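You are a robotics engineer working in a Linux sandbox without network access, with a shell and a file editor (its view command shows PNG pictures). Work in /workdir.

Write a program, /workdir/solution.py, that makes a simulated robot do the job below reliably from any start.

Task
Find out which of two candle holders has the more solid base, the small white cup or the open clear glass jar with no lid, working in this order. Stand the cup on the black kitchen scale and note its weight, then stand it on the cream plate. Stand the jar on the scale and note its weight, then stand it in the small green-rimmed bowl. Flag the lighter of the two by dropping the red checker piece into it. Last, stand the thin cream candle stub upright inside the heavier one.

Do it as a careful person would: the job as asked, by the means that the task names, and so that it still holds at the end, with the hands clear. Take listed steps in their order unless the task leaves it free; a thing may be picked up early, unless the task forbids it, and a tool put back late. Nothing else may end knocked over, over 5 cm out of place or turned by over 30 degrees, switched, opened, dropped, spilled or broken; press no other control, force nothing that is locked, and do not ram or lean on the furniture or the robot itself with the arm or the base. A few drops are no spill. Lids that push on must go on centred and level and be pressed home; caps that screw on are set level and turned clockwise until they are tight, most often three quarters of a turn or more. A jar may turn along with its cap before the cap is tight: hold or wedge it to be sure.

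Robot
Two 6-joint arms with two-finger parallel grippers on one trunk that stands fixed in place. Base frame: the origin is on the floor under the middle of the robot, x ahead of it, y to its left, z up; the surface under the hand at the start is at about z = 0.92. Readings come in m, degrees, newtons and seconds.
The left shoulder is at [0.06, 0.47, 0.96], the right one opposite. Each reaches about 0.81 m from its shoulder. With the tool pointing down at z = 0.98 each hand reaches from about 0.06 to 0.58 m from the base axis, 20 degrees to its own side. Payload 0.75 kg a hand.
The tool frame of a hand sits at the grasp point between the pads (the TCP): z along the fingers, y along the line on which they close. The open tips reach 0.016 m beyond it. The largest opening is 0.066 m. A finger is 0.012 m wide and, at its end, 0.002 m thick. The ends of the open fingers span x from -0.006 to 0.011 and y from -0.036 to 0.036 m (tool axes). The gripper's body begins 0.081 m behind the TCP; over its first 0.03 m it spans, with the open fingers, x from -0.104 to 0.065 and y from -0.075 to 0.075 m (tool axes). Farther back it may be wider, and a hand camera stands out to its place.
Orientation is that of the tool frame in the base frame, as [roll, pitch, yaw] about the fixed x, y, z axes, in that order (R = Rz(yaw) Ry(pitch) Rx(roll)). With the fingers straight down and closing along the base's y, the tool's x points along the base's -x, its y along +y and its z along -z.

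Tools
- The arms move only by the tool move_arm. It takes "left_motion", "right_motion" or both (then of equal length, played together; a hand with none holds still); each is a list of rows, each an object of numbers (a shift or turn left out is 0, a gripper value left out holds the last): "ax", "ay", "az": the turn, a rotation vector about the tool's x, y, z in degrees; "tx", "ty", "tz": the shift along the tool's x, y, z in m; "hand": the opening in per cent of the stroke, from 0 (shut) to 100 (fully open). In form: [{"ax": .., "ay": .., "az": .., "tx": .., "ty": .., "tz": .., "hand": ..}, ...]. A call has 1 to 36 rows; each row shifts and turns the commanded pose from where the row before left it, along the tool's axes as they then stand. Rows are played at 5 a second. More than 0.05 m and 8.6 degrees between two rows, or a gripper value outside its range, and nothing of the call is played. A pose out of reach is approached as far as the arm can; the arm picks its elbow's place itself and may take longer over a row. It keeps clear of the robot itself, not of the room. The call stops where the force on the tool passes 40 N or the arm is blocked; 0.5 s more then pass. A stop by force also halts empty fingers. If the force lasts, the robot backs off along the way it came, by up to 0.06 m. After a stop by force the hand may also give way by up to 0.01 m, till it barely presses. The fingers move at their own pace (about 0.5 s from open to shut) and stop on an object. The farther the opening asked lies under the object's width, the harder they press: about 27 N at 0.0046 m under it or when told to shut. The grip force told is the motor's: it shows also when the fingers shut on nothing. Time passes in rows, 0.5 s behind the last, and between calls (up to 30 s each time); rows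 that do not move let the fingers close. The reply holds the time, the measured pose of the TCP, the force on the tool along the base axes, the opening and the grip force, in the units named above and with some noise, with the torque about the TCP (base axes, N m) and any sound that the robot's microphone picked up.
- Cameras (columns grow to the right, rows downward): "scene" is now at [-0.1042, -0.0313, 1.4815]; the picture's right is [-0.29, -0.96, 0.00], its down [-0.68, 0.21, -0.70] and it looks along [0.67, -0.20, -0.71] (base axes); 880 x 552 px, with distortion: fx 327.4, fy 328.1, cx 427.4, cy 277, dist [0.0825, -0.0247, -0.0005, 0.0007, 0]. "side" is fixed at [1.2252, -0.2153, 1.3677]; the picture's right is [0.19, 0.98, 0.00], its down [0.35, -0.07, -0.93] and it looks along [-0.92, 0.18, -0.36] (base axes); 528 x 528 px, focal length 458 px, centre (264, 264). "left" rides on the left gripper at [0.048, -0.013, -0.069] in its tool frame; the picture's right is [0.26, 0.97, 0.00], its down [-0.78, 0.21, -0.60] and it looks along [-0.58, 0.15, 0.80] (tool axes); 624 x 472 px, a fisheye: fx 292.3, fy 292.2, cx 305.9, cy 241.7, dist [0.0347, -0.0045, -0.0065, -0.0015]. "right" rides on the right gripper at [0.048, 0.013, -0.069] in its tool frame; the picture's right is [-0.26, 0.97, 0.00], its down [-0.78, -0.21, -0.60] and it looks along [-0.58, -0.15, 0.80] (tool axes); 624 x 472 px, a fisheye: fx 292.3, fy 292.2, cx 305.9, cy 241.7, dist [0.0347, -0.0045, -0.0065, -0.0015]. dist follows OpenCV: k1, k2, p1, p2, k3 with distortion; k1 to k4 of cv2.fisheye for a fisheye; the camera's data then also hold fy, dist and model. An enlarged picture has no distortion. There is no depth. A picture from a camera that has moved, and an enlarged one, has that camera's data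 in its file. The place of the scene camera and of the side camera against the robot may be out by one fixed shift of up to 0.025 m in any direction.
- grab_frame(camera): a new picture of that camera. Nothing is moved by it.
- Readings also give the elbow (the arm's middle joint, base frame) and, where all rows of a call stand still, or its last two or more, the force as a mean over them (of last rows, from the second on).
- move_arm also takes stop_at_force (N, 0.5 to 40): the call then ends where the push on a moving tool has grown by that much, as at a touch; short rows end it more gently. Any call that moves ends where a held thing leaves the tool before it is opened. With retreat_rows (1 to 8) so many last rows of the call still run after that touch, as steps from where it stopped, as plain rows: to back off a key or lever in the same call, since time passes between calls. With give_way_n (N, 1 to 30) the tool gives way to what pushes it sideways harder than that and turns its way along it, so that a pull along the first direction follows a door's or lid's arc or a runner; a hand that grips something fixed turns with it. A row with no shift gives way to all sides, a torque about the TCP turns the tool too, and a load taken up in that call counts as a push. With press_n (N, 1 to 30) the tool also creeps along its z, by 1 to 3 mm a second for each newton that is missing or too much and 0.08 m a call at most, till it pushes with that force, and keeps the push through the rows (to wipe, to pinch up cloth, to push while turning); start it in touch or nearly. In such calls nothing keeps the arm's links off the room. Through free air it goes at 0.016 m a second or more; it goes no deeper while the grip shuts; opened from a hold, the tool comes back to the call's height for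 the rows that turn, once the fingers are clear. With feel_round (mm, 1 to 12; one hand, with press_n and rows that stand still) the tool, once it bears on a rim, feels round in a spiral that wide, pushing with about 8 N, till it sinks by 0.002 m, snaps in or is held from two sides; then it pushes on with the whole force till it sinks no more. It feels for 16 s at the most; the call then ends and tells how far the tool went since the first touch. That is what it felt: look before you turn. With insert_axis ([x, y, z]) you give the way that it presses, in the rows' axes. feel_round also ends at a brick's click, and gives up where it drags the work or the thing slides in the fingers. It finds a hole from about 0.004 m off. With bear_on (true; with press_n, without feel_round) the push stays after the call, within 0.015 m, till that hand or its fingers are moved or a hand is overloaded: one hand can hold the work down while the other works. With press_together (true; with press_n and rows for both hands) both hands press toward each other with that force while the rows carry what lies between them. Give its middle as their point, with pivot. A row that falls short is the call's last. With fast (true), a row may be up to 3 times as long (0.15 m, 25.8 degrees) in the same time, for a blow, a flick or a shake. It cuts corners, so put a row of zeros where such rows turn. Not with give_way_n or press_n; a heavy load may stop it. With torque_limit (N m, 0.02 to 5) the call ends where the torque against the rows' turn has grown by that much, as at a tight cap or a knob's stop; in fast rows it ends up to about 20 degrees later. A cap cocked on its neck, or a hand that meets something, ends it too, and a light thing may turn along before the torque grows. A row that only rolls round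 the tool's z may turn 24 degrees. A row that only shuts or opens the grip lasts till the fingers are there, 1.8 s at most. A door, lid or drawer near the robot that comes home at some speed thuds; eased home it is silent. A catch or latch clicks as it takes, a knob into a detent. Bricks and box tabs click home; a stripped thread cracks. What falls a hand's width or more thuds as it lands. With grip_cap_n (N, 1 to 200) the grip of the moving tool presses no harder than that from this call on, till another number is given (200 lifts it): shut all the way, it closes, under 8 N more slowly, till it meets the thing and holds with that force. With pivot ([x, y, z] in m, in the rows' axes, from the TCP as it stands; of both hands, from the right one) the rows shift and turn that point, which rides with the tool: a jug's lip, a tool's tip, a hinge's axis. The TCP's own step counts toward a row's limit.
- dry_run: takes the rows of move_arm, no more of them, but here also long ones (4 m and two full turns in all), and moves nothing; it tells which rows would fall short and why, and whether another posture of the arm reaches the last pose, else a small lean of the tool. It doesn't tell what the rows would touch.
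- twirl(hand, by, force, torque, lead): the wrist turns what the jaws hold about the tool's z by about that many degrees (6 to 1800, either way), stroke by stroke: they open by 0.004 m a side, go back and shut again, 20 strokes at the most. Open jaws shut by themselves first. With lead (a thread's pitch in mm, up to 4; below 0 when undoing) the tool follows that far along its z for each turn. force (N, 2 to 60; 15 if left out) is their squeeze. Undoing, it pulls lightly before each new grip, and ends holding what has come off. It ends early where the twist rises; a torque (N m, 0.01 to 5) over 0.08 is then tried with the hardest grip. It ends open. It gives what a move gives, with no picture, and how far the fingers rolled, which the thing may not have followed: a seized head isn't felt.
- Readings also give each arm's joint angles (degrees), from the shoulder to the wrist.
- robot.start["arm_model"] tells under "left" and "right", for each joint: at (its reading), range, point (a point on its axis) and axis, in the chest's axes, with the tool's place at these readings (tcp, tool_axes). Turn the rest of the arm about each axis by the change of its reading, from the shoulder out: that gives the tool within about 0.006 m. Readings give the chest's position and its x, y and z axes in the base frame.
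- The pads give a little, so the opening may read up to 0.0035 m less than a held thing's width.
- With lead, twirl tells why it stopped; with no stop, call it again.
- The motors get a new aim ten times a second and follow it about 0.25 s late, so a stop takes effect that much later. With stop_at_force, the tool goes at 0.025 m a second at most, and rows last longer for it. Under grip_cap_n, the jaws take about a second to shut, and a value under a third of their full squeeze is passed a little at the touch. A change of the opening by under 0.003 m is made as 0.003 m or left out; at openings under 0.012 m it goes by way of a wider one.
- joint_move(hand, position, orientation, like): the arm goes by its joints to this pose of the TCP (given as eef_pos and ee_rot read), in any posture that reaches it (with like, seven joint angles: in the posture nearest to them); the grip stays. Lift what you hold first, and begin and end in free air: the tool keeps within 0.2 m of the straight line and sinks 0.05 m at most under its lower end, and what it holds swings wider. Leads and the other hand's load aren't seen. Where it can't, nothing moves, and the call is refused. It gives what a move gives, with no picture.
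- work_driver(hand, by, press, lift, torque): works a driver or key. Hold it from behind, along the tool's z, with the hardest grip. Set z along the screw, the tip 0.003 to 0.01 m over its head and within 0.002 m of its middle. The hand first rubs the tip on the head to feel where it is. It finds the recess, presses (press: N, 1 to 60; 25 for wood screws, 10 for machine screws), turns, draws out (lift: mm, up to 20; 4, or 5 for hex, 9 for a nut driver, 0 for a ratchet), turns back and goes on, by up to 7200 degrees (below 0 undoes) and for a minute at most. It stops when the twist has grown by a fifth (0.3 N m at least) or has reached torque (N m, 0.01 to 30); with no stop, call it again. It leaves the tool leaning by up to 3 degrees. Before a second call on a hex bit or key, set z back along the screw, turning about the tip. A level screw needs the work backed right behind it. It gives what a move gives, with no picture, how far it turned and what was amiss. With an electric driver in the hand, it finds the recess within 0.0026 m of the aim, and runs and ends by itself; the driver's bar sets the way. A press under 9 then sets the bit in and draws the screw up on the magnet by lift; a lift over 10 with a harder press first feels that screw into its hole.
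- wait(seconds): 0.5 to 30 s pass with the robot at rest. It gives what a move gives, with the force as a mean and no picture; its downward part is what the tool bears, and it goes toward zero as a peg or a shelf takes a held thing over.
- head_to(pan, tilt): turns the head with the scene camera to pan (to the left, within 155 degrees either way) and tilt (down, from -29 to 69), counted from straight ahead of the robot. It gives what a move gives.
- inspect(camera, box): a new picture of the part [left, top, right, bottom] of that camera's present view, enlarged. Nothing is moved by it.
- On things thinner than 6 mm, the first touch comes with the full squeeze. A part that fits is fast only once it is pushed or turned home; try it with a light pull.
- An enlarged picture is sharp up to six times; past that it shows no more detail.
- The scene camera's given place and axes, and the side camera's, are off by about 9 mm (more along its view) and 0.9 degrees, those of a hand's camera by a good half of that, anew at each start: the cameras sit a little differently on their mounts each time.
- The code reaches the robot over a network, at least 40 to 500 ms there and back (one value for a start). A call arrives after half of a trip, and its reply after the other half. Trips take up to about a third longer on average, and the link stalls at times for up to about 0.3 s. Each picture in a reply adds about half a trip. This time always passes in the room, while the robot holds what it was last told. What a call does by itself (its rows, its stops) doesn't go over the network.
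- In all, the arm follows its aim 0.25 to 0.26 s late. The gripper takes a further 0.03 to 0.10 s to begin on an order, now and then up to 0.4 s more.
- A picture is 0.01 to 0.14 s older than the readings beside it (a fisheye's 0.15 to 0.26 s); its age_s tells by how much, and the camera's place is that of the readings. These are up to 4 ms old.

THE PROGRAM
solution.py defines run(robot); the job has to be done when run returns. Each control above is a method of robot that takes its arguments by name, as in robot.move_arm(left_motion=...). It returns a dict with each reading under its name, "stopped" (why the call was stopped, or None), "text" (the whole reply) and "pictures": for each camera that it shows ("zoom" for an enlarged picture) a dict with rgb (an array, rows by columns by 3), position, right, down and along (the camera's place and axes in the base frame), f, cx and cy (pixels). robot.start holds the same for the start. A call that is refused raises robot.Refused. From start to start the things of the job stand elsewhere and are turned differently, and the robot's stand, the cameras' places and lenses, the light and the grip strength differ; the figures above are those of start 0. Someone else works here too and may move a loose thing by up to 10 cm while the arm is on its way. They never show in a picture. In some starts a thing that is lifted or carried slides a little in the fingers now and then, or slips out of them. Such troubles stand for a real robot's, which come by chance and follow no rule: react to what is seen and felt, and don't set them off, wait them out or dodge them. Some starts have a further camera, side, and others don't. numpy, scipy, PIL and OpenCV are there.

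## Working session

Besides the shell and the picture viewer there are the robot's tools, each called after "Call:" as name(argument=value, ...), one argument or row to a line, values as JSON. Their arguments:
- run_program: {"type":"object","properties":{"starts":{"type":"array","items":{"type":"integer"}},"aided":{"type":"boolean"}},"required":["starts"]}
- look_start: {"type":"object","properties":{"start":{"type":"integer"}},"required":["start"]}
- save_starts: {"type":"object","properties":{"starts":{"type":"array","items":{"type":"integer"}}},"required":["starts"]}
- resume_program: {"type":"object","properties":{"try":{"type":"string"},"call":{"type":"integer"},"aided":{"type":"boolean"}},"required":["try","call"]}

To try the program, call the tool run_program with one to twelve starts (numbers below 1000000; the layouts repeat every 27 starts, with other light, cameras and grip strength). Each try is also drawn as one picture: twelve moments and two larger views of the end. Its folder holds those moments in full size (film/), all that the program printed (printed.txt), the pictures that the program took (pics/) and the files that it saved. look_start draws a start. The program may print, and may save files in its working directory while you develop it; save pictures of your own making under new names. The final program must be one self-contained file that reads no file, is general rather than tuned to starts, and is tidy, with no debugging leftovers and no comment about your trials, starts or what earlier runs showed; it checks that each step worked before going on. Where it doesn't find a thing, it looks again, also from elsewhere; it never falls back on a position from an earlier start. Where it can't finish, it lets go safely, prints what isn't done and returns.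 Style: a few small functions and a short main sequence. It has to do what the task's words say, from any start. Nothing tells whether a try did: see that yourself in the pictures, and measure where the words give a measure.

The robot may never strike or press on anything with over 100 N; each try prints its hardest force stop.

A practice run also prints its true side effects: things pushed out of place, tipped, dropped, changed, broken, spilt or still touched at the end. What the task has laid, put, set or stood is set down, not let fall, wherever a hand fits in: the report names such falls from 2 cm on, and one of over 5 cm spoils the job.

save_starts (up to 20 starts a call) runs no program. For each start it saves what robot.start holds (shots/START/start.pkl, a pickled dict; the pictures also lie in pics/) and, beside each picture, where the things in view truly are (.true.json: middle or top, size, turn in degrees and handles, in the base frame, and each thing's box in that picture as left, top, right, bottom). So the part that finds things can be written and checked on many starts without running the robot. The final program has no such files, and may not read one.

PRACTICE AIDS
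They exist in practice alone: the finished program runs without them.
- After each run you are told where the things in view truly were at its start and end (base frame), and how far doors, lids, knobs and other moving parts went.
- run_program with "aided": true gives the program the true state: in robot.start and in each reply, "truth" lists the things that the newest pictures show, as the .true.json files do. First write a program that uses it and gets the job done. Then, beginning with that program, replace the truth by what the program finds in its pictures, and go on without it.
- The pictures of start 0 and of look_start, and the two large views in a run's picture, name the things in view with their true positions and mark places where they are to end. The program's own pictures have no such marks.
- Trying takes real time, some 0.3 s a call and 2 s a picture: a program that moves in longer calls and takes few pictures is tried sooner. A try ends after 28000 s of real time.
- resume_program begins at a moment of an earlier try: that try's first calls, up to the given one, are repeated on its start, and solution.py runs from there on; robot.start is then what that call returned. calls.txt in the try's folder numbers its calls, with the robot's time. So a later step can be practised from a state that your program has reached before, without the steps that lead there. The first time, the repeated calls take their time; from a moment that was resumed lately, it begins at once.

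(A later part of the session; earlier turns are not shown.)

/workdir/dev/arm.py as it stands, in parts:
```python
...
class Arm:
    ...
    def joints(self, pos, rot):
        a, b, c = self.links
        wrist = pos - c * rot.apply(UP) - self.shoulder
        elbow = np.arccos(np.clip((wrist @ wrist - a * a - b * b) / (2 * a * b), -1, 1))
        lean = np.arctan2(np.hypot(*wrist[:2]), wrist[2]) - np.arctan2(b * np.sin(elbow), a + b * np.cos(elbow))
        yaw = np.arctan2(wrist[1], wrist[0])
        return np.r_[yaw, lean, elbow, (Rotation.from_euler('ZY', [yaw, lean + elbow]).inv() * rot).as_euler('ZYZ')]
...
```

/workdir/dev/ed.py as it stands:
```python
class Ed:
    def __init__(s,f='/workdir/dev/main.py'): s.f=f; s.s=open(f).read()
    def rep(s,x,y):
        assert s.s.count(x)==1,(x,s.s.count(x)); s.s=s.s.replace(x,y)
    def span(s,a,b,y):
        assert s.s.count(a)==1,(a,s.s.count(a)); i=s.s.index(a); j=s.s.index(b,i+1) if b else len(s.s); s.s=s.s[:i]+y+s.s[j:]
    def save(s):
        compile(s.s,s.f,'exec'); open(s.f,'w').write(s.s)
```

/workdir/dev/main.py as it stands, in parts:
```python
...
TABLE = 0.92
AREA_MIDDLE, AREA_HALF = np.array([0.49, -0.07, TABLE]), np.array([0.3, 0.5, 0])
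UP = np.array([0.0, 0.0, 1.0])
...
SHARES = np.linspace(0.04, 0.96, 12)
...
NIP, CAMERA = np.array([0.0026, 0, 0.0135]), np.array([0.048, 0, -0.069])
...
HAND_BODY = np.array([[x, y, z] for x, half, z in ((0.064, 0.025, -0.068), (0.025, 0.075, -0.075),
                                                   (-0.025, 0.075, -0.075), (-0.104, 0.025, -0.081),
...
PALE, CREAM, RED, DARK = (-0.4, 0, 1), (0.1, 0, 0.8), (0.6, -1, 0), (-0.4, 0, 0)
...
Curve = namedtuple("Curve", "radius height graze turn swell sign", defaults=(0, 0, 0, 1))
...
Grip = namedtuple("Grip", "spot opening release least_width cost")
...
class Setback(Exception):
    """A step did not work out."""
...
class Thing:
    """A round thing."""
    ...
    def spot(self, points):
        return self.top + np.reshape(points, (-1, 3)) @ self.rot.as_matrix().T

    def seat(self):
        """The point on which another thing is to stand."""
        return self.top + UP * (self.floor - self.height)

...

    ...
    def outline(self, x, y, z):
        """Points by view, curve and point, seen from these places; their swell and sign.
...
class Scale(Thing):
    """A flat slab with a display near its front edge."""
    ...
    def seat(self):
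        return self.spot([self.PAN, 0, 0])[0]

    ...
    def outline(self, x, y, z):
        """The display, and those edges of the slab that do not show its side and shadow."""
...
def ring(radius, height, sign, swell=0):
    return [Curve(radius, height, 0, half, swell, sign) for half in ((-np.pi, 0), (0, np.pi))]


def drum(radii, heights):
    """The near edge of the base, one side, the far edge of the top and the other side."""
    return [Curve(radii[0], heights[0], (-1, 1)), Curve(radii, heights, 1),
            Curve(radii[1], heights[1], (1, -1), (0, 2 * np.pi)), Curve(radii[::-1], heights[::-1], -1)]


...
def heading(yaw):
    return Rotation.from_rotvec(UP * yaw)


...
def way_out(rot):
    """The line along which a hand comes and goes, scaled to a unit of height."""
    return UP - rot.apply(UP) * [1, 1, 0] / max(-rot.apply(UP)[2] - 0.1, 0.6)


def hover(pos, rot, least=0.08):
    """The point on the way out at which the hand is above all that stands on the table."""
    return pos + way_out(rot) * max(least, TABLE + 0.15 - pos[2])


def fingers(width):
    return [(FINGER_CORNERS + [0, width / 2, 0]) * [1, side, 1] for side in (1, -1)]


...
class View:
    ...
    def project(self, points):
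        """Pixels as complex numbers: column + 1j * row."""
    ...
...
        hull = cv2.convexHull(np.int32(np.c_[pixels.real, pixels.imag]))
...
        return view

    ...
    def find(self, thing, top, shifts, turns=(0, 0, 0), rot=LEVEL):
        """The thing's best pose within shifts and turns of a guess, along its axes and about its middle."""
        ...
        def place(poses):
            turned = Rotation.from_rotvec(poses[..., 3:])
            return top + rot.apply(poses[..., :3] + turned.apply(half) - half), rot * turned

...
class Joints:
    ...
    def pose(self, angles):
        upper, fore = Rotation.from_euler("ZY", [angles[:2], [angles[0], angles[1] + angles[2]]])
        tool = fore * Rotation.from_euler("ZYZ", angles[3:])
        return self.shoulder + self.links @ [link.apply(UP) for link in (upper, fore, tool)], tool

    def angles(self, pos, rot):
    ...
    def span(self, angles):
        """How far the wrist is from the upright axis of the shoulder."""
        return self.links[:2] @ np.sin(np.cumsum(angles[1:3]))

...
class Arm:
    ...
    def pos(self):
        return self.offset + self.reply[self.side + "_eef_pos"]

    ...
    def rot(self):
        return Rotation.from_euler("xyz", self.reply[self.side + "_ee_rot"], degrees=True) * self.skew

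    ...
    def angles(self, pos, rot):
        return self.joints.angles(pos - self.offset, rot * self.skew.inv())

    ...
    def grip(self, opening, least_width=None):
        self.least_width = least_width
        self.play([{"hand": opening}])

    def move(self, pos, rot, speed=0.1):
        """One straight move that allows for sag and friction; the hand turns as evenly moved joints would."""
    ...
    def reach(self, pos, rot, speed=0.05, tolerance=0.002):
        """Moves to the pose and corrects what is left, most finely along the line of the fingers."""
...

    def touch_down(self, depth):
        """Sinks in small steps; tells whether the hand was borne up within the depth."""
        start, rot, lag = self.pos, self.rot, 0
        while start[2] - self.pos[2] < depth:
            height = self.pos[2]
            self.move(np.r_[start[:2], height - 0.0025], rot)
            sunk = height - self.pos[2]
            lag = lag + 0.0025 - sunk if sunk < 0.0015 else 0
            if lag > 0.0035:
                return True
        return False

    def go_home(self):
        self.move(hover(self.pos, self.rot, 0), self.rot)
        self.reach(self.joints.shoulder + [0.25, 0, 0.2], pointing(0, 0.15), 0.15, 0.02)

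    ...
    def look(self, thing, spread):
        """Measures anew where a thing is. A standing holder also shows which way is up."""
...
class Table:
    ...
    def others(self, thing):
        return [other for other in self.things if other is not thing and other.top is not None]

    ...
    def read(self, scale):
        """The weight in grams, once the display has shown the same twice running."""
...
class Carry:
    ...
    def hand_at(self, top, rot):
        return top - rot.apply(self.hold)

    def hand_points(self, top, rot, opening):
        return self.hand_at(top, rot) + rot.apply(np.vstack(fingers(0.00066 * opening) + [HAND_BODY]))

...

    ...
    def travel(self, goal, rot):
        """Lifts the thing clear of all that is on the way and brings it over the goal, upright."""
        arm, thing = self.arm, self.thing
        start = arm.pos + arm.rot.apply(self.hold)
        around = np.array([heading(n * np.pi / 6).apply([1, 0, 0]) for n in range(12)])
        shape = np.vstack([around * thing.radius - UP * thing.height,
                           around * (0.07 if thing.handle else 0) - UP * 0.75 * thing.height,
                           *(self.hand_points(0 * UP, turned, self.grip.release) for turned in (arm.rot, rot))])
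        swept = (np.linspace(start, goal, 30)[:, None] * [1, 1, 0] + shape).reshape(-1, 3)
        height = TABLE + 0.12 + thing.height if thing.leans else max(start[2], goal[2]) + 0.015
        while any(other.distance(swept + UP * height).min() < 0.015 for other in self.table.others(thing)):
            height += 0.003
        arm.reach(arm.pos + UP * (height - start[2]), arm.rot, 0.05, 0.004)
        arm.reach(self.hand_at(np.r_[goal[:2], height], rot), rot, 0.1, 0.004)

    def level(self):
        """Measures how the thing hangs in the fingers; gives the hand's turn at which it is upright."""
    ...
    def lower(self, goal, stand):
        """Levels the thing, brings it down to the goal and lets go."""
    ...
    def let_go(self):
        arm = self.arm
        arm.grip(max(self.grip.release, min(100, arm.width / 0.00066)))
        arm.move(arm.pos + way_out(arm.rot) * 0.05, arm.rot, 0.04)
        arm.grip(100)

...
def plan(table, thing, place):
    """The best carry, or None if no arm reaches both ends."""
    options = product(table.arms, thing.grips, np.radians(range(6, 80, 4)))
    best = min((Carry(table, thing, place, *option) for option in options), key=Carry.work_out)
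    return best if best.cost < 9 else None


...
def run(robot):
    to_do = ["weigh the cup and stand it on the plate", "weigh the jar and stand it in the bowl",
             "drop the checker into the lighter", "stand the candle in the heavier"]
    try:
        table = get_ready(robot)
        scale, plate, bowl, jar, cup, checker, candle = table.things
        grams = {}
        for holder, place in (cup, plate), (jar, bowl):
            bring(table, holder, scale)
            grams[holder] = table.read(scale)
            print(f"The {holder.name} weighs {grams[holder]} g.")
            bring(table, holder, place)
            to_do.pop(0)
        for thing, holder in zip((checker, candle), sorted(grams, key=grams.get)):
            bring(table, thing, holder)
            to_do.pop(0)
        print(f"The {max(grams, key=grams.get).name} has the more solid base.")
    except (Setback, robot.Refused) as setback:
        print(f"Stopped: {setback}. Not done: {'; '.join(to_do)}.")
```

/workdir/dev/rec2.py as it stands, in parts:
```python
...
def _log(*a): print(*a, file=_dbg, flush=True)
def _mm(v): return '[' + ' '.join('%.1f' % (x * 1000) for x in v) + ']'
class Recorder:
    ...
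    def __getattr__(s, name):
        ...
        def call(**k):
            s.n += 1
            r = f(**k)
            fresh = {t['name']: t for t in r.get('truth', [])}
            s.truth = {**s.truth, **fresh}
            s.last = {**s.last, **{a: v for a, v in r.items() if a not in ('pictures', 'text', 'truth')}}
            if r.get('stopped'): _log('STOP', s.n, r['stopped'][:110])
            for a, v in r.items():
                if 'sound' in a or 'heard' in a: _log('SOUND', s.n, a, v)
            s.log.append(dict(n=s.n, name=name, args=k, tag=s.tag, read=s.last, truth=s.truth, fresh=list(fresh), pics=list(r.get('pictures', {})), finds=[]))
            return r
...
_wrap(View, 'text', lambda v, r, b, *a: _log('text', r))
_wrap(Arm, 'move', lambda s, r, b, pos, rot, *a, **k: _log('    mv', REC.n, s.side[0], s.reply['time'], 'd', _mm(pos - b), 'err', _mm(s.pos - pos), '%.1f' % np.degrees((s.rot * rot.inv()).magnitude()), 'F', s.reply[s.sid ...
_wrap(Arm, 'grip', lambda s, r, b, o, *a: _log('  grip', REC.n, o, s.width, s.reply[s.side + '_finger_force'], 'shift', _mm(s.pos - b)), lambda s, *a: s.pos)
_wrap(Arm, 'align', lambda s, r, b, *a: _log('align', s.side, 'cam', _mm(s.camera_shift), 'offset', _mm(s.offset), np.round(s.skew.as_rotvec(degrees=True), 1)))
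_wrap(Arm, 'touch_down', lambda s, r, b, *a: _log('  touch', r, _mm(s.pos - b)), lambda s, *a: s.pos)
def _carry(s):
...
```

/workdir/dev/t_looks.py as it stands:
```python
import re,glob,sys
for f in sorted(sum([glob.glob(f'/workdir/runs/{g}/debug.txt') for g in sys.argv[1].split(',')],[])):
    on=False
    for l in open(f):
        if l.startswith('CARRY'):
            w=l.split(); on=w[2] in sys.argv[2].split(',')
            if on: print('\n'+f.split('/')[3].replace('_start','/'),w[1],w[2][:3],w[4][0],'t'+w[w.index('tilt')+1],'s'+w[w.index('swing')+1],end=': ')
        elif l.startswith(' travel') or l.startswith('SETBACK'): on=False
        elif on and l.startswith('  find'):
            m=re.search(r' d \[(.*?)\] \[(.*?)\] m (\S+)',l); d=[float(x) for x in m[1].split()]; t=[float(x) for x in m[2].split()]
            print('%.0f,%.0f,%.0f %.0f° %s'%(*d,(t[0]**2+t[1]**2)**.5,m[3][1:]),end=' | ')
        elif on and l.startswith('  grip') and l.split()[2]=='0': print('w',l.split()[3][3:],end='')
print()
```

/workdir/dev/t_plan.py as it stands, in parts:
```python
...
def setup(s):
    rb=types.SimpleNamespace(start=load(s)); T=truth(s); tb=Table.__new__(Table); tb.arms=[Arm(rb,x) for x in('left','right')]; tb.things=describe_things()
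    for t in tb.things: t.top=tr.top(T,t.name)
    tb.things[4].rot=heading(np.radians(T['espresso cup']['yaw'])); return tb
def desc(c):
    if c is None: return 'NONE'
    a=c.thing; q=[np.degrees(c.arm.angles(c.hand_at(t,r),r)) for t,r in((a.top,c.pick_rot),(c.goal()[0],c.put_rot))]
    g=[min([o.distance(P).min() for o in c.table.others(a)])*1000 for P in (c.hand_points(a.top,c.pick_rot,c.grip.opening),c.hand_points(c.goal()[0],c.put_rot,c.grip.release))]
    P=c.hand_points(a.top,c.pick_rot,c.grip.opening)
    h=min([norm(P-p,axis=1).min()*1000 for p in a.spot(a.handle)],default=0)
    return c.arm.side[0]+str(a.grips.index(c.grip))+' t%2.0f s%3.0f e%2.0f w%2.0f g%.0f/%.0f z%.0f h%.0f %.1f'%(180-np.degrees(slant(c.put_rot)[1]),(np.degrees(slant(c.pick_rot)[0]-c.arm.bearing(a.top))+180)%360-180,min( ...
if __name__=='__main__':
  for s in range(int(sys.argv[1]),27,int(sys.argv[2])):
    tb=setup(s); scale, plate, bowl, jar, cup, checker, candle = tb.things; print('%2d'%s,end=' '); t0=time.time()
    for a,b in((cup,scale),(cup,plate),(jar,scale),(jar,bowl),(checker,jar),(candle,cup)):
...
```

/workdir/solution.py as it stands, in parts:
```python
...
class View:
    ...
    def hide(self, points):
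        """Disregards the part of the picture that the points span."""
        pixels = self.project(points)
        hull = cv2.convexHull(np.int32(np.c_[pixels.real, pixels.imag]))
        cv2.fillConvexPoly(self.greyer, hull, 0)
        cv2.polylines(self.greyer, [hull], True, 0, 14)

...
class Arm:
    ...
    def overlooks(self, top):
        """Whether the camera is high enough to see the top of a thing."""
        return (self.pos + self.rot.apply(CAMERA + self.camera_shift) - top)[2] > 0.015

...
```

```bash
cd /workdir
python - <<'E'
import sys; sys.path.insert(0,'dev')
from ed import Ed
e=Ed()
e.rep("from contextlib import suppress\n","from contextlib import suppress\nfrom copy import copy\n")
e.span("HAND_BODY = ","\nGLYPHS",'''HAND_BODY = np.array([[x, y, z] for x, half, z in ((0.064, 0.025, -0.068), (0.025, 0.075, -0.075),
                                                   (-0.025, 0.075, -0.075), (-0.104, 0.025, -0.081),
                                                   *((0.035, 0.035, -back) for back in (0.1, 0.13, 0.16, 0.19)))
                      for y in np.linspace(-half, half, 7)])
''')
e.rep("    least_match: float\n","    least_by_head: float  # the match from which on it counts as seen\n    least_by_hand: float\n")
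e.rep("    clear: bool = False\n",'    clear: bool = False\n    lookalike: "Thing" = None\n')
e.span("    def distance(self, points, core=(0, 0)):","    def outline(self, x, y, z):\n        \"\"\"Points by",'''    def rims(self):
        return self.spot([CIRCLE * self.radius - UP * down for down in (0, self.height)])

    def distance(self, points, hollow=False, core=(0, 0)):
        """How far points are from the body, solid or with a cone-shaped hollow; negative inside it."""
        local = (points - self.top) @ self.rot.as_matrix()
        out, up = norm(np.maximum(abs(local[..., :2]) - core, 0), axis=-1), local[..., 2] + self.height
        outside = np.maximum(out - self.radius, abs(up - self.height / 2) - self.height / 2)
        wall = np.arctan2(self.height - self.floor, self.radius - self.mouth)
        inside = np.minimum(up - self.floor, (up - self.floor) * np.cos(wall) + (self.mouth - out) * np.sin(wall))
        return np.maximum(outside, inside) if hollow else outside

    def is_beneath(self, point):
        return self.mouth > 0 and not self.leans and self.distance(np.r_[point[:2], self.top[2] - 0.005]) < 0

''')
e.rep('''    def distance(self, points, core=HALF):
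        return super().distance(points, core)''','''    def distance(self, points, hollow=False, core=HALF):
        return super().distance(points, False, core)''')
e.rep("SHARES = np.linspace(0.04, 0.96, 12)\n","SHARES = np.linspace(0.04, 0.96, 12)\nCIRCLE = np.c_[np.cos(2 * np.pi * SHARES), np.sin(2 * np.pi * SHARES), 0 * SHARES]\n")
e.span('''    return [
        Scale("scale"''',"\n\ndef heading",'''    scale = Scale("scale", 0.018, 0.002, DARK, 0.3, 0.3, floor=0.018, mouth=0.07)
    plate = Thing("plate", 0.024, 0.1, PALE, 0.33, 0.25, ring(0.099, 0.022, 1), floor=0.005, mouth=0.06)
    bowl = Thing("bowl", 0.045, 0.061, CREAM, 0.25, 0.24, ring(0.057, 0.045, 1) + ring(0.061, 0.044, 0),
                 floor=0.007, mouth=0.055)
    cup = Thing("cup", 0.058, 0.0312, PALE, 0.33, 0.27, drum((0.0297, 0.0312), (0, 0.058)) + ring(0.0272, 0.058, -1),
                floor=0.006, mouth=0.0272, grips=astride, handle=handle, lookalike=bowl)
    jar = Thing("jar", 0.089, 0.034, PALE, 0.14, 0.2, beads, floor=0.004, mouth=0.0245,
                grips=[Grip((0, 0, -0.012), 100, 100, 0.048, 0)], clear=True, lookalike=cup)
    checker = Thing("checker", 0.009, 0.015, RED, 0.33, 0.22, drum((0.0146, 0.0146), (0.001, 0.0075))[::2],
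                    grips=[Grip((0, 0, -0.0035), 75, 53, 0.023, 0)])
    candle = Thing("candle", 0.063, 0.0093, PALE, 0.3, 0.27,
                   drum((0.009, 0.009), (0, 0.0625)) + [Curve(0.0088, 0.063, (-1, 1), sign=0)] + wick,
                   grips=[Grip((0, 0, -0.014), 70, 46, 0.013, 0)])
    return [scale, plate, bowl, cup, jar, checker, candle]
''')
e.span("    def hide(self, points):","    def hide_unchanged",'''    def without(self, points):
        """The same view, disregarding the part that the points span."""
        view, pixels = copy(self), self.project(points)
        hull = cv2.convexHull(np.int32(np.c_[pixels.real, pixels.imag]))
        view.greyer = cv2.polylines(cv2.fillConvexPoly(self.greyer.copy(), hull, 0), [hull], True, 0, 14)
        return view

''')
e.rep("view.hide(self.pos + self.rot.apply(finger))","view = view.without(self.pos + self.rot.apply(finger))")
e.span("    def overlooks(self, top):","    def angles(self, pos, rot):\n        return self.joints","")
e.rep('0 if thing.name == "candle" else 0.012, 0.07 if thing.mouth else 0','0 if thing.name == "candle" else min(spread, 0.02), 0.06 if thing.mouth else 0')
e.rep('''        if fit.match < thing.least_match:
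            raise Setback(f"the {thing.name} is not where it was")''','''        if fit.match < thing.least_by_hand:
            raise Setback(f"the {thing.name} is not where it was")''')
e.rep("fit.match > scale.least_match","fit.match > scale.least_by_hand")
e.span('''        """Finds a standing thing; where''','''        if isinstance(thing, Scale) and''','''        """Finds a standing thing; a match where it was before counts for more."""
        rise, turns = (0.035, (0, 0, 0.2)) if isinstance(thing, Scale) else (0.018, (0, 0, 0))
        if thing.lookalike in self.others(thing):
            view = view.without(thing.lookalike.rims())
        fit = view.find(thing, AREA_MIDDLE + UP * thing.height, AREA_HALF + UP * rise, turns)
        if thing.top is not None:
            nearby = view.find(thing, thing.top, (0.025, 0.025, rise), turns)
            fit = nearby._replace(match=1.3 * nearby.match) if 1.3 * nearby.match > fit.match else fit
        if fit.match < thing.least_by_head:
            return False
''')
e.rep("if other.mouth > thing.radius and other.distance(np.r_[resting[:2], other.seat()[2] - 0.002]) < 0:","if other.mouth > thing.radius and other.is_beneath(resting):")
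e.rep("fit.match > thing.least_match / 2","fit.match > thing.least_by_head / 2")
e.rep("max(1.2 * upright.match, thing.least_match)","max(1.2 * upright.match, thing.least_by_head)")
e.rep("fit.match < place.least_match","fit.match < place.least_by_hand")
e.span("    def goal(self):","        \"\"\"Where the thing's top",'''    def least_lift(self, rot):
        """How far the hand has to be above its grip for the camera to look over the thing's top."""
        return rot.apply(self.hold - CAMERA - self.arm.camera_shift)[2] + 0.016

    def goal(self):
''')
e.span("        points = np.vstack([self.hand_points(stage","        gaps += [norm(points",'''        points = np.vstack([self.hand_points(top + way_out(rot) * lift, rot, opening) for lift in (0.05, 0.025, 0)])
        gaps = [other.distance(points, other.is_beneath(top)).min() - 0.012 for other in self.table.others(self.thing)]
''')
e.span("        arm.look(thing, 0.03)\n        arm.grip(self.grip.opening)","        arm.reach(self.hand_at(thing.top, rot), rot)",'''        arm.look(thing, 0.045)
        arm.grip(self.grip.opening)
        for lift in max(depth + 0.018, self.least_lift(rot) + 0.004), depth / 2:
            if lift > self.least_lift(rot):
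                arm.reach(self.hand_at(thing.top, rot) + way_out(rot) * [0.6, 0.6, 1] * lift, rot)
                arm.look(thing, 0.012)
''')
e.rep("if thing.mouth and arm.overlooks(top):","if thing.mouth and self.least_lift(arm.rot) < 0:")
e.rep("if fit.match > thing.least_match:","if fit.match > thing.least_by_hand:")
e.rep("if fit.match < thing.least_match:","if fit.match < thing.least_by_hand:")
e.rep("self.arm.look(place, 0.03)","self.arm.look(place, 0.04)")
e.save()
E
grep -n least_match dev/main.py; sed -n '/def lower/,/^def plan/p' dev/main.py
```

```text
    def lower(self, goal, stand):
        """Levels the thing, brings it down to the goal and lets go."""
        arm, rot = self.arm, self.level()
        pos = self.hand_at(goal, rot)
        arm.reach(np.r_[pos[:2], arm.pos[2]], rot, tolerance=0.003)
        arm.reach(pos + UP * (0.01 if stand else 0), rot, tolerance=0.003)
        if stand and not arm.touch_down(0.025):
            raise Setback(f"the {self.thing.name} did not come to stand")
        self.let_go()

    def let_go(self):
        arm = self.arm
        arm.grip(max(self.grip.release, min(100, arm.width / 0.00066)))
        arm.move(arm.pos + way_out(arm.rot) * 0.05, arm.rot, 0.04)
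        arm.grip(100)

    def put(self):
        thing, place = self.thing, self.place
        self.travel(self.goal()[0], self.put_rot)
        if self.narrow:
            self.arm.look(place, 0.04)
        elif place in self.table.things:
            self.table.confirm(place)
        self.lower(*self.goal())
        slack = place.mouth - thing.radius + 0.004
        fit = self.arm.view().find(thing, place.seat() + UP * thing.height, (slack, slack, 0.006), (0.06, 0.06, 0))
        thing.top, thing.rot = fit.top, LEVEL
        if fit.match < thing.least_by_hand:
            raise Setback(f"the {thing.name} is not seen at the {place.name}")

    def back_out(self):
        """Sets what is still held down where it was, or failing that where it is, and lets go."""
        arm = self.arm
        for step in lambda: self.travel(self.thing.top, self.pick_rot), lambda: arm.touch_down(0.2):
            with suppress(Setback):
                if arm.least_width:
                    step()
        self.let_go()

    def run(self):
        """Does the carry and tells whether it worked."""
        try:
            self.pick()
            self.put()
            done = True
        except Setback as setback:
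            print(f"Looking again: {setback}.")
            self.back_out()
            done = False
        self.arm.go_home()
        return done


def plan(table, thing, place):
```

```bash
cd /workdir; python - <<'E'
import sys; sys.path.insert(0,'dev')
from ed import Ed
e=Ed()
e.span("    def touch_down(self, depth):","    def go_home",'''    def touch_down(self, expected):
        """Sinks in small steps until the hand is borne up; above the expected height it takes more convincing."""
        start, rot, lag = self.pos, self.rot, 0
        while self.pos[2] > expected - 0.02:
            height = self.pos[2]
            self.move(np.r_[start[:2], height - 0.0025], rot)
            sunk = height - self.pos[2]
            lag = lag + 0.0025 - max(sunk, 0) if sunk < 0.0015 else 0
            if lag > np.clip(0.6 * (height - expected), 0.0035, 0.014):
                return
        raise Setback(f"nothing bears up the {self.side} hand")

''')
e.span("    def lower(self, goal, stand):","    def let_go",'''    def lower(self, rot, goal, stand=True):
        """Brings the thing straight down to the goal."""
        arm, pos = self.arm, self.hand_at(goal, rot)
        arm.reach(np.r_[pos[:2], arm.pos[2]], rot, tolerance=0.003)
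        arm.reach(pos + UP * (0.012 if stand else 0), rot, tolerance=0.003)
        if stand:
            arm.touch_down(pos[2])

''')
e.rep("        self.lower(*self.goal())\n","        self.lower(self.level(), *self.goal())\n        self.let_go()\n")
e.span('''        arm = self.arm
        for step in lambda''','''        self.let_go()

    def run''','''        arm, thing = self.arm, self.thing
        try:
            if arm.least_width:
                self.travel(thing.top, self.pick_rot)
                self.lower(self.pick_rot, thing.top)
        except Setback:
            with suppress(Setback):
                if arm.least_width:
                    arm.touch_down(self.hand_at(thing.top, arm.rot)[2])
''')
e.span("        around = np.array([heading","                           *(self.hand_points(0",'''        shape = np.vstack([CIRCLE * thing.radius - UP * thing.height,
                           CIRCLE * (0.07 if thing.handle else 0) - UP * 0.75 * thing.height,
''')
e.rep("scale, plate, bowl, jar, cup, checker, candle = table.things","scale, plate, bowl, cup, jar, checker, candle = table.things")
e.save()
for f in ('t_plan.py','t_plan2.py'):
    s=open('dev/'+f).read().replace('bowl, jar, cup, checker','bowl, cup, jar, checker').replace('tb.things[4].rot','tb.things[3].rot').replace('o.distance(P).min() for o in c.table.others(a)])*1000 for P in (c.hand_points(a.top,c.pick_rot,c.grip.opening),c.hand_points(c.goal()[0],c.put_rot,c.grip.release))]','o.distance(P,o.is_beneath(t)).min() for o in c.table.others(a)])*1000 for t,P in ((a.top,c.hand_points(a.top,c.pick_rot,c.grip.opening)),(c.goal()[0],c.hand_points(c.goal()[0],c.put_rot,c.grip.release)))]'); open('dev/'+f,'w').write(s)
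e=Ed('/workdir/dev/rec2.py')
e.rep("if 'sound' in a or 'heard' in a: _log('SOUND', s.n, a, v)","if 'sound' in a or 'heard' in a: _log('SOUND', s.n, a, v)\n                if 'out of reach' in a: _log('SHORT', s.n, v)")
e.rep("_log('  touch', r, _mm(s.pos - b))","_log('  touch', _mm(s.pos - b), 'above expected %.1f' % ((s.pos[2] - a[0]) * 1000))")
e.rep("'w', s.width), lambda","'w', s.width, 'q', [round(x) for x in s.reply[s.side + '_joint angles'][3:6]]), lambda")
e.save()
E
cd dev;  export OMP_NUM_THREADS=1; (python t_plan.py 0 2 > /tmp/p0.txt &  python t_plan.py 1 2 > /tmp/p1.txt; wait); cat /tmp/p0.txt /tmp/p1.txt | sort -n | tr '|' '\n' | awk '$NF>1.25 && NF>3 || /NONE/'; cat /tmp/p0.txt | cut -d'|' -f4-7 | head -8
```

```text
 1 r0 t66 s-20 e58 w18 g8/13 z13 h37 1.7
l1 t62 s-40 e52 w16 g30/11 z48 h23 2.2
 2 r0 t54 s-20 e55 w15 g13/30 z30 h42 1.3
l0 t54 s 30 e55 w25 g30/15 z48 h19 1.7
 7 r0 t62 s-10 e57 w14 g32/20 z20 h21 1.3
15 r0 t66 s-20 e47 w18 g41/13 z13 h22 2.0
16 l0 t66 s-10 e56 w14 g13/13 z13 h49 1.5
r0 t26 s  0 e54 w35 g106/7 z0 h0 1.5
26 r0 t62 s-20 e57 w14 g21/20 z20 h23 1.4
r0 t14 s  0 e67 w69 g73/35 z91 h0 0.2|r0 t10 s  0 e70 w55 g65/8 z1 h0 0.4|l0 t18 s  0 e63 w54 g50/7 z45 h0 0.7|8
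r0 t30 s  0 e66 w47 g72/34 z90 h0 0.4|r0 t10 s  0 e69 w54 g54/8 z1 h0 0.4|l0 t10 s  0 e65 w67 g36/7 z45 h0 0.6|8
r0 t30 s  0 e64 w49 g72/34 z90 h0 0.4|r0 t18 s  0 e66 w45 g62/8 z1 h0 0.6|l0 t 6 s  0 e75 w71 g41/7 z46 h0 0.4|7
r0 t42 s  0 e67 w28 g72/34 z90 h0 0.6|r0 t 6 s  0 e79 w65 g16/8 z2 h0 0.3|l0 t 6 s  0 e79 w68 g47/7 z46 h0 0.4|7
r0 t30 s  0 e64 w45 g72/34 z90 h0 0.4|r0 t 6 s  0 e80 w60 g45/8 z2 h0 0.3|l0 t 6 s  0 e67 w68 g84/7 z46 h0 0.4|7
r0 t30 s  0 e64 w47 g72/34 z90 h0 0.4|r0 t10 s  0 e66 w54 g85/8 z1 h0 0.4|l0 t 6 s  0 e73 w68 g27/7 z46 h0 0.4|7
r0 t30 s  0 e66 w48 g72/34 z90 h0 0.4|r0 t14 s  0 e66 w60 g12/8 z1 h0 0.5|l0 t18 s  0 e65 w60 g30/7 z45 h0 0.7|7
r0 t30 s  0 e64 w47 g72/34 z90 h0 0.4|r0 t 6 s  0 e95 w59 g29/8 z2 h0 0.3|l0 t 6 s  0 e68 w68 g64/7 z46 h0 0.4|7
```

```bash
cd /workdir/dev; export OMP_NUM_THREADS=1; cat > t_path.py <<'E'
from t_plan import *
import main
main.SAG*=0; main.PLAY*=1e-3
class Fake:
    Refused=KeyError
    def __init__(s,arm): s.arm=arm; s.r=dict(arm.reply); s.Q=[]; s.steps=[]
    def move_arm(s,**k):
        d=s.arm.side; p=np.array(s.r[d+'_eef_pos']); R=Rotation.from_euler('xyz',s.r[d+'_ee_rot'],degrees=True)
        for w in k[d+'_motion']:
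            a=[w.get(x,0) for x in('ax','ay','az')]; p=p+R.apply([w.get(x,0) for x in('tx','ty','tz')]); R=R*Rotation.from_rotvec(a,degrees=True); q=s.arm.joints.angles(p,R); s.Q.append(np.r_[np.degrees(q),s.arm.joints.span(q)]); s.steps.append(norm(a))
        s.r={**s.r,d+'_eef_pos':p,d+'_ee_rot':R.as_euler('xyz',degrees=True),'stopped':None}; return s.r
def sim(c):
    arm=c.arm; arm.robot=Fake(arm); arm.go_home(); f=arm.robot=Fake(arm); p=c.hand_at(c.thing.top,c.pick_rot)
    arm.reach(hover(p,c.pick_rot),c.pick_rot,.15,.01); arm.reach(p,c.pick_rot); c.travel(c.goal()[0],c.put_rot); h=(arm.pos+arm.rot.apply(c.hold))[2]-c.thing.height-TABLE; c.lower(arm.rot,c.goal()[0],False); c.let_go(); arm.go_home()
    Q=np.array(f.Q); return np.array([Q[:,2].min(),Q[:,4].min(),abs(Q[:,3]).max(),abs(Q[:,5]).max(),Q[:,6].min()*1000,max(f.steps),h*1000])
if __name__=='__main__':
  rng=np.random.default_rng(int(sys.argv[1]))
  for s in range(int(sys.argv[1]),27,2):
    tb=setup(s); scale, plate, bowl, cup, jar, checker, candle = tb.things
    for a,b in((cup,scale),(cup,plate),(jar,scale),(jar,bowl),(checker,jar),(candle,cup)):
        if len(sys.argv)>2 and b in (scale,jar,cup):
            for _ in range(99):
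                t=a.top+heading(rng.uniform(0,7)).apply([rng.uniform(.05,.1),0,0])
                if t[0]>.25 and min(o.distance(np.r_[t[:2],TABLE+.004]) for o in tb.others(a))>a.radius+.01: a.top=t; break
        c=plan(tb,a,b)
        if c:
            try: r=sim(c)
            except Setback as x: r=np.zeros(7); print(x)
            if r[0]<42 or r[1]<10 or r[4]<100 or r[5]>7 or c.cost>3 or (r[6]>70 and a.mouth): print(s,a.name,b.name,np.round(a.top[:2],2),desc(c),r.round().astype(int),flush=True)
            a.rot=c.put_rot*c.pick_rot.inv()*a.rot
        else: print(s,a.name,np.round(a.top[:2],2),'NONE')
        a.top=b.seat()+UP*a.height
E
echo "elbow q5 q4 q6 span step height"; (python t_path.py 0 > /tmp/p0.txt &  python t_path.py 1 > /tmp/p1.txt; wait); cat /tmp/p0.txt /tmp/p1.txt; echo moved;  (python t_path.py 0 m > /tmp/p0.txt &  python t_path.py 1 m > /tmp/p1.txt; wait); cat /tmp/p0.txt /tmp/p1.txt
```

```text
elbow q5 q4 q6 span step height
2 cup scale [ 0.58 -0.03] r0 t54 s-20 e55 w15 g13/30 z30 h42 1.3 [ 42  15  53  62 211   5  90]
10 cup scale [0.53 0.02] l0 t46 s  0 e62 w25 g19/30 z30 h29 0.7 [ 49  25   7  14 211   5  90]
18 cup plate [ 0.44 -0.07] l0 t46 s  0 e57 w15 g25/29 z48 h25 0.9 [ 47  15   8  16 205   5  81]
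1 cup scale [ 0.66 -0.11] r0 t66 s-20 e58 w18 g8/13 z13 h37 1.7 [ 49  14 129 137 213   5  90]
11 cup scale [ 0.58 -0.13] r0 t38 s-10 e61 w30 g8/31 z31 h40 1.0 [ 47  30  13  23 218   4  90]
19 cup scale [ 0.55 -0.02] l0 t54 s  0 e54 w17 g16/30 z30 h29 1.2 [ 41  17  43  51 209   5  90]
moved
0 cup scale [ 0.58 -0.07] r0 t46 s  0 e59 w17 g13/30 z30 h32 0.7 [ 46  17   5  10 194   4  90]
2 cup scale [ 0.65 -0.05] l2 t78 s-10 e33 w13 g24/10 z7 h32 7.8 [ 16  13 118 124 220   6 105]
18 cup plate [ 0.44 -0.07] l0 t54 s 30 e55 w25 g30/15 z48 h16 2.1 [ 46  25  75  92 219   4  81]
20 cup scale [ 0.67 -0.  ] r2 t74 s-10 e43 w13 g32/13 z13 h45 3.8 [ 40  13 121 136 220   5  36]
24 cup scale [0.6  0.01] l0 t62 s 10 e55 w16 g23/20 z20 h37 1.4 [ 44  16  86 100 218   5  90]
1 cup scale [ 0.71 -0.03] r2 t78 s 10 e33 w13 g16/11 z7 h57 7.8 [ 26  13 118 126 220   6  63]
11 cup scale [ 0.64 -0.16] r2 t78 s-50 e51 w65 g2/12 z7 h48 5.1 [  0  65  90 128 220   6 105]
17 cup scale [ 0.66 -0.05] r0 t66 s-20 e44 w18 g11/13 z13 h45 2.4 [ 31  14 129 137 212   5  93]
21 cup scale [ 0.59 -0.04] r0 t66 s-30 e56 w18 g9/13 z13 h48 1.7 [ 47  14 128 136 209   5  93]
```

```bash
cd /workdir; python - <<'E'
import sys; sys.path.insert(0,'dev')
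from ed import Ed
e=Ed()
e.span('''        """Lifts the thing clear of all''',"    def level(self)",'''        """Brings the thing over the goal, as low as is safe, and round what is tall rather than over it."""
        arm, thing, end = self.arm, self.thing, self.hand_at(goal, rot)
        load = self.pick_rot.inv().apply(np.vstack([thing.rims(), thing.spot(thing.handle)]) - thing.top)
        shape = np.vstack([load + self.hold, HAND_BODY, *fingers(arm.width)])

        def clear_height(corner):
            poses = [(pos, arm.rot) for pos in np.linspace(arm.pos, corner, 6)]
            poses += arm.course(corner, arm.rot, end, rot, 30)
            swept = np.vstack([pos * [1, 1, 0] + turned.apply(shape) for pos, turned in poses])
            height = max(arm.pos[2], end[2], TABLE - swept[:, 2].min()) + 0.015
            while any(other.distance(swept + UP * height).min() < 0.014 for other in self.table.others(thing)):
                height += 0.003
            return height

        corners = [arm.pos, *(arm.pos + 0.04 * CIRCLE[CIRCLE @ (end - arm.pos) > 0])]
        corner = min(corners, key=lambda point: clear_height(point) + 0.5 * norm(point - arm.pos))
        height = clear_height(corner)
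        for pos, turned in (arm.pos, arm.rot), (corner, arm.rot), (end, rot):
            arm.reach(np.r_[pos[:2], height], turned, 0.08, 0.004)

''')
e.span('''    def move(self, pos, rot, speed=0.1):''','''            drag = np.clip(drag''','''    def course(self, from_pos, from_rot, to_pos, to_rot, count):
        """Poses along a straight line, on which the hand turns as evenly moved joints would turn it."""
        postures = np.linspace(self.angles(from_pos, from_rot), self.angles(to_pos, to_rot), count)
        rots = [self.joints.pose(angles)[1] * self.skew for angles in postures]
        return list(zip(np.linspace(from_pos, to_pos, count), rots))

    def move(self, pos, rot, speed=0.1):
        """One straight move that allows for sag and friction."""
        rots = Rotation.concatenate([turned for _, turned in self.course(self.pos, self.rot, pos, rot, 13)])
        turn = 12 * (rots[:-1].inv() * rots[1:]).magnitude().max()
        count = min(36, 2 + int(max(5 * norm(pos - self.pos) / speed, turn / 0.08)))
        postures = [self.angles(*pose) for pose in self.course(self.pos, self.rot, pos, rot, count)]
        drag, aim, rows = self.drag, self.joints.aim(postures[0], self.drag), []
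        for before, angles in zip(postures, postures[1:]):
            from_pos, from_rot = self.joints.pose(aim)
''')
e.save()
E
cd dev; export OMP_NUM_THREADS=1;echo "elbow q5 q4 q6 span step height"; (python t_path.py 0 > /tmp/p0.txt &  python t_path.py 1 > /tmp/p1.txt; wait); cat /tmp/p0.txt /tmp/p1.txt; echo moved;  (python t_path.py 0 m > /tmp/p0.txt &  python t_path.py 1 m > /tmp/p1.txt; wait); cat /tmp/p0.txt /tmp/p1.txt
```

```text
elbow q5 q4 q6 span step height
18 cup plate [ 0.44 -0.07] l0 t46 s  0 e57 w15 g25/29 z48 h25 0.9 [ 47  15   8  16 205   5  78]
moved
2 cup scale [ 0.65 -0.05] l2 t78 s-10 e33 w13 g24/10 z7 h32 7.8 [ 28  13 118 124 220   6  48]
18 cup plate [ 0.44 -0.07] l0 t54 s 30 e55 w25 g30/15 z48 h16 2.1 [ 45  25  75  92 219   5  90]
20 cup scale [ 0.67 -0.  ] r2 t74 s-10 e43 w13 g32/13 z13 h45 3.8 [ 40  13 121 136 220   5  36]
1 cup scale [ 0.71 -0.03] r2 t78 s 10 e33 w13 g16/11 z7 h57 7.8 [ 30  13 118 126 220   6  39]
11 cup scale [ 0.64 -0.16] r2 t78 s-50 e51 w65 g2/12 z7 h48 5.1 [  0  65  90 128 220   7  64]
17 cup scale [ 0.66 -0.05] r0 t66 s-20 e44 w18 g11/13 z13 h45 2.4 [ 39  15 129 137 212   5  51]
```

```bash
cd /workdir; cp dev/main.py dev/main_v3.py; cat dev/main.py dev/rec2.py > solution.py; python -c "import solution"; python -m pyflakes dev/main.py 2>/dev/null
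```

```text
(no output)
```

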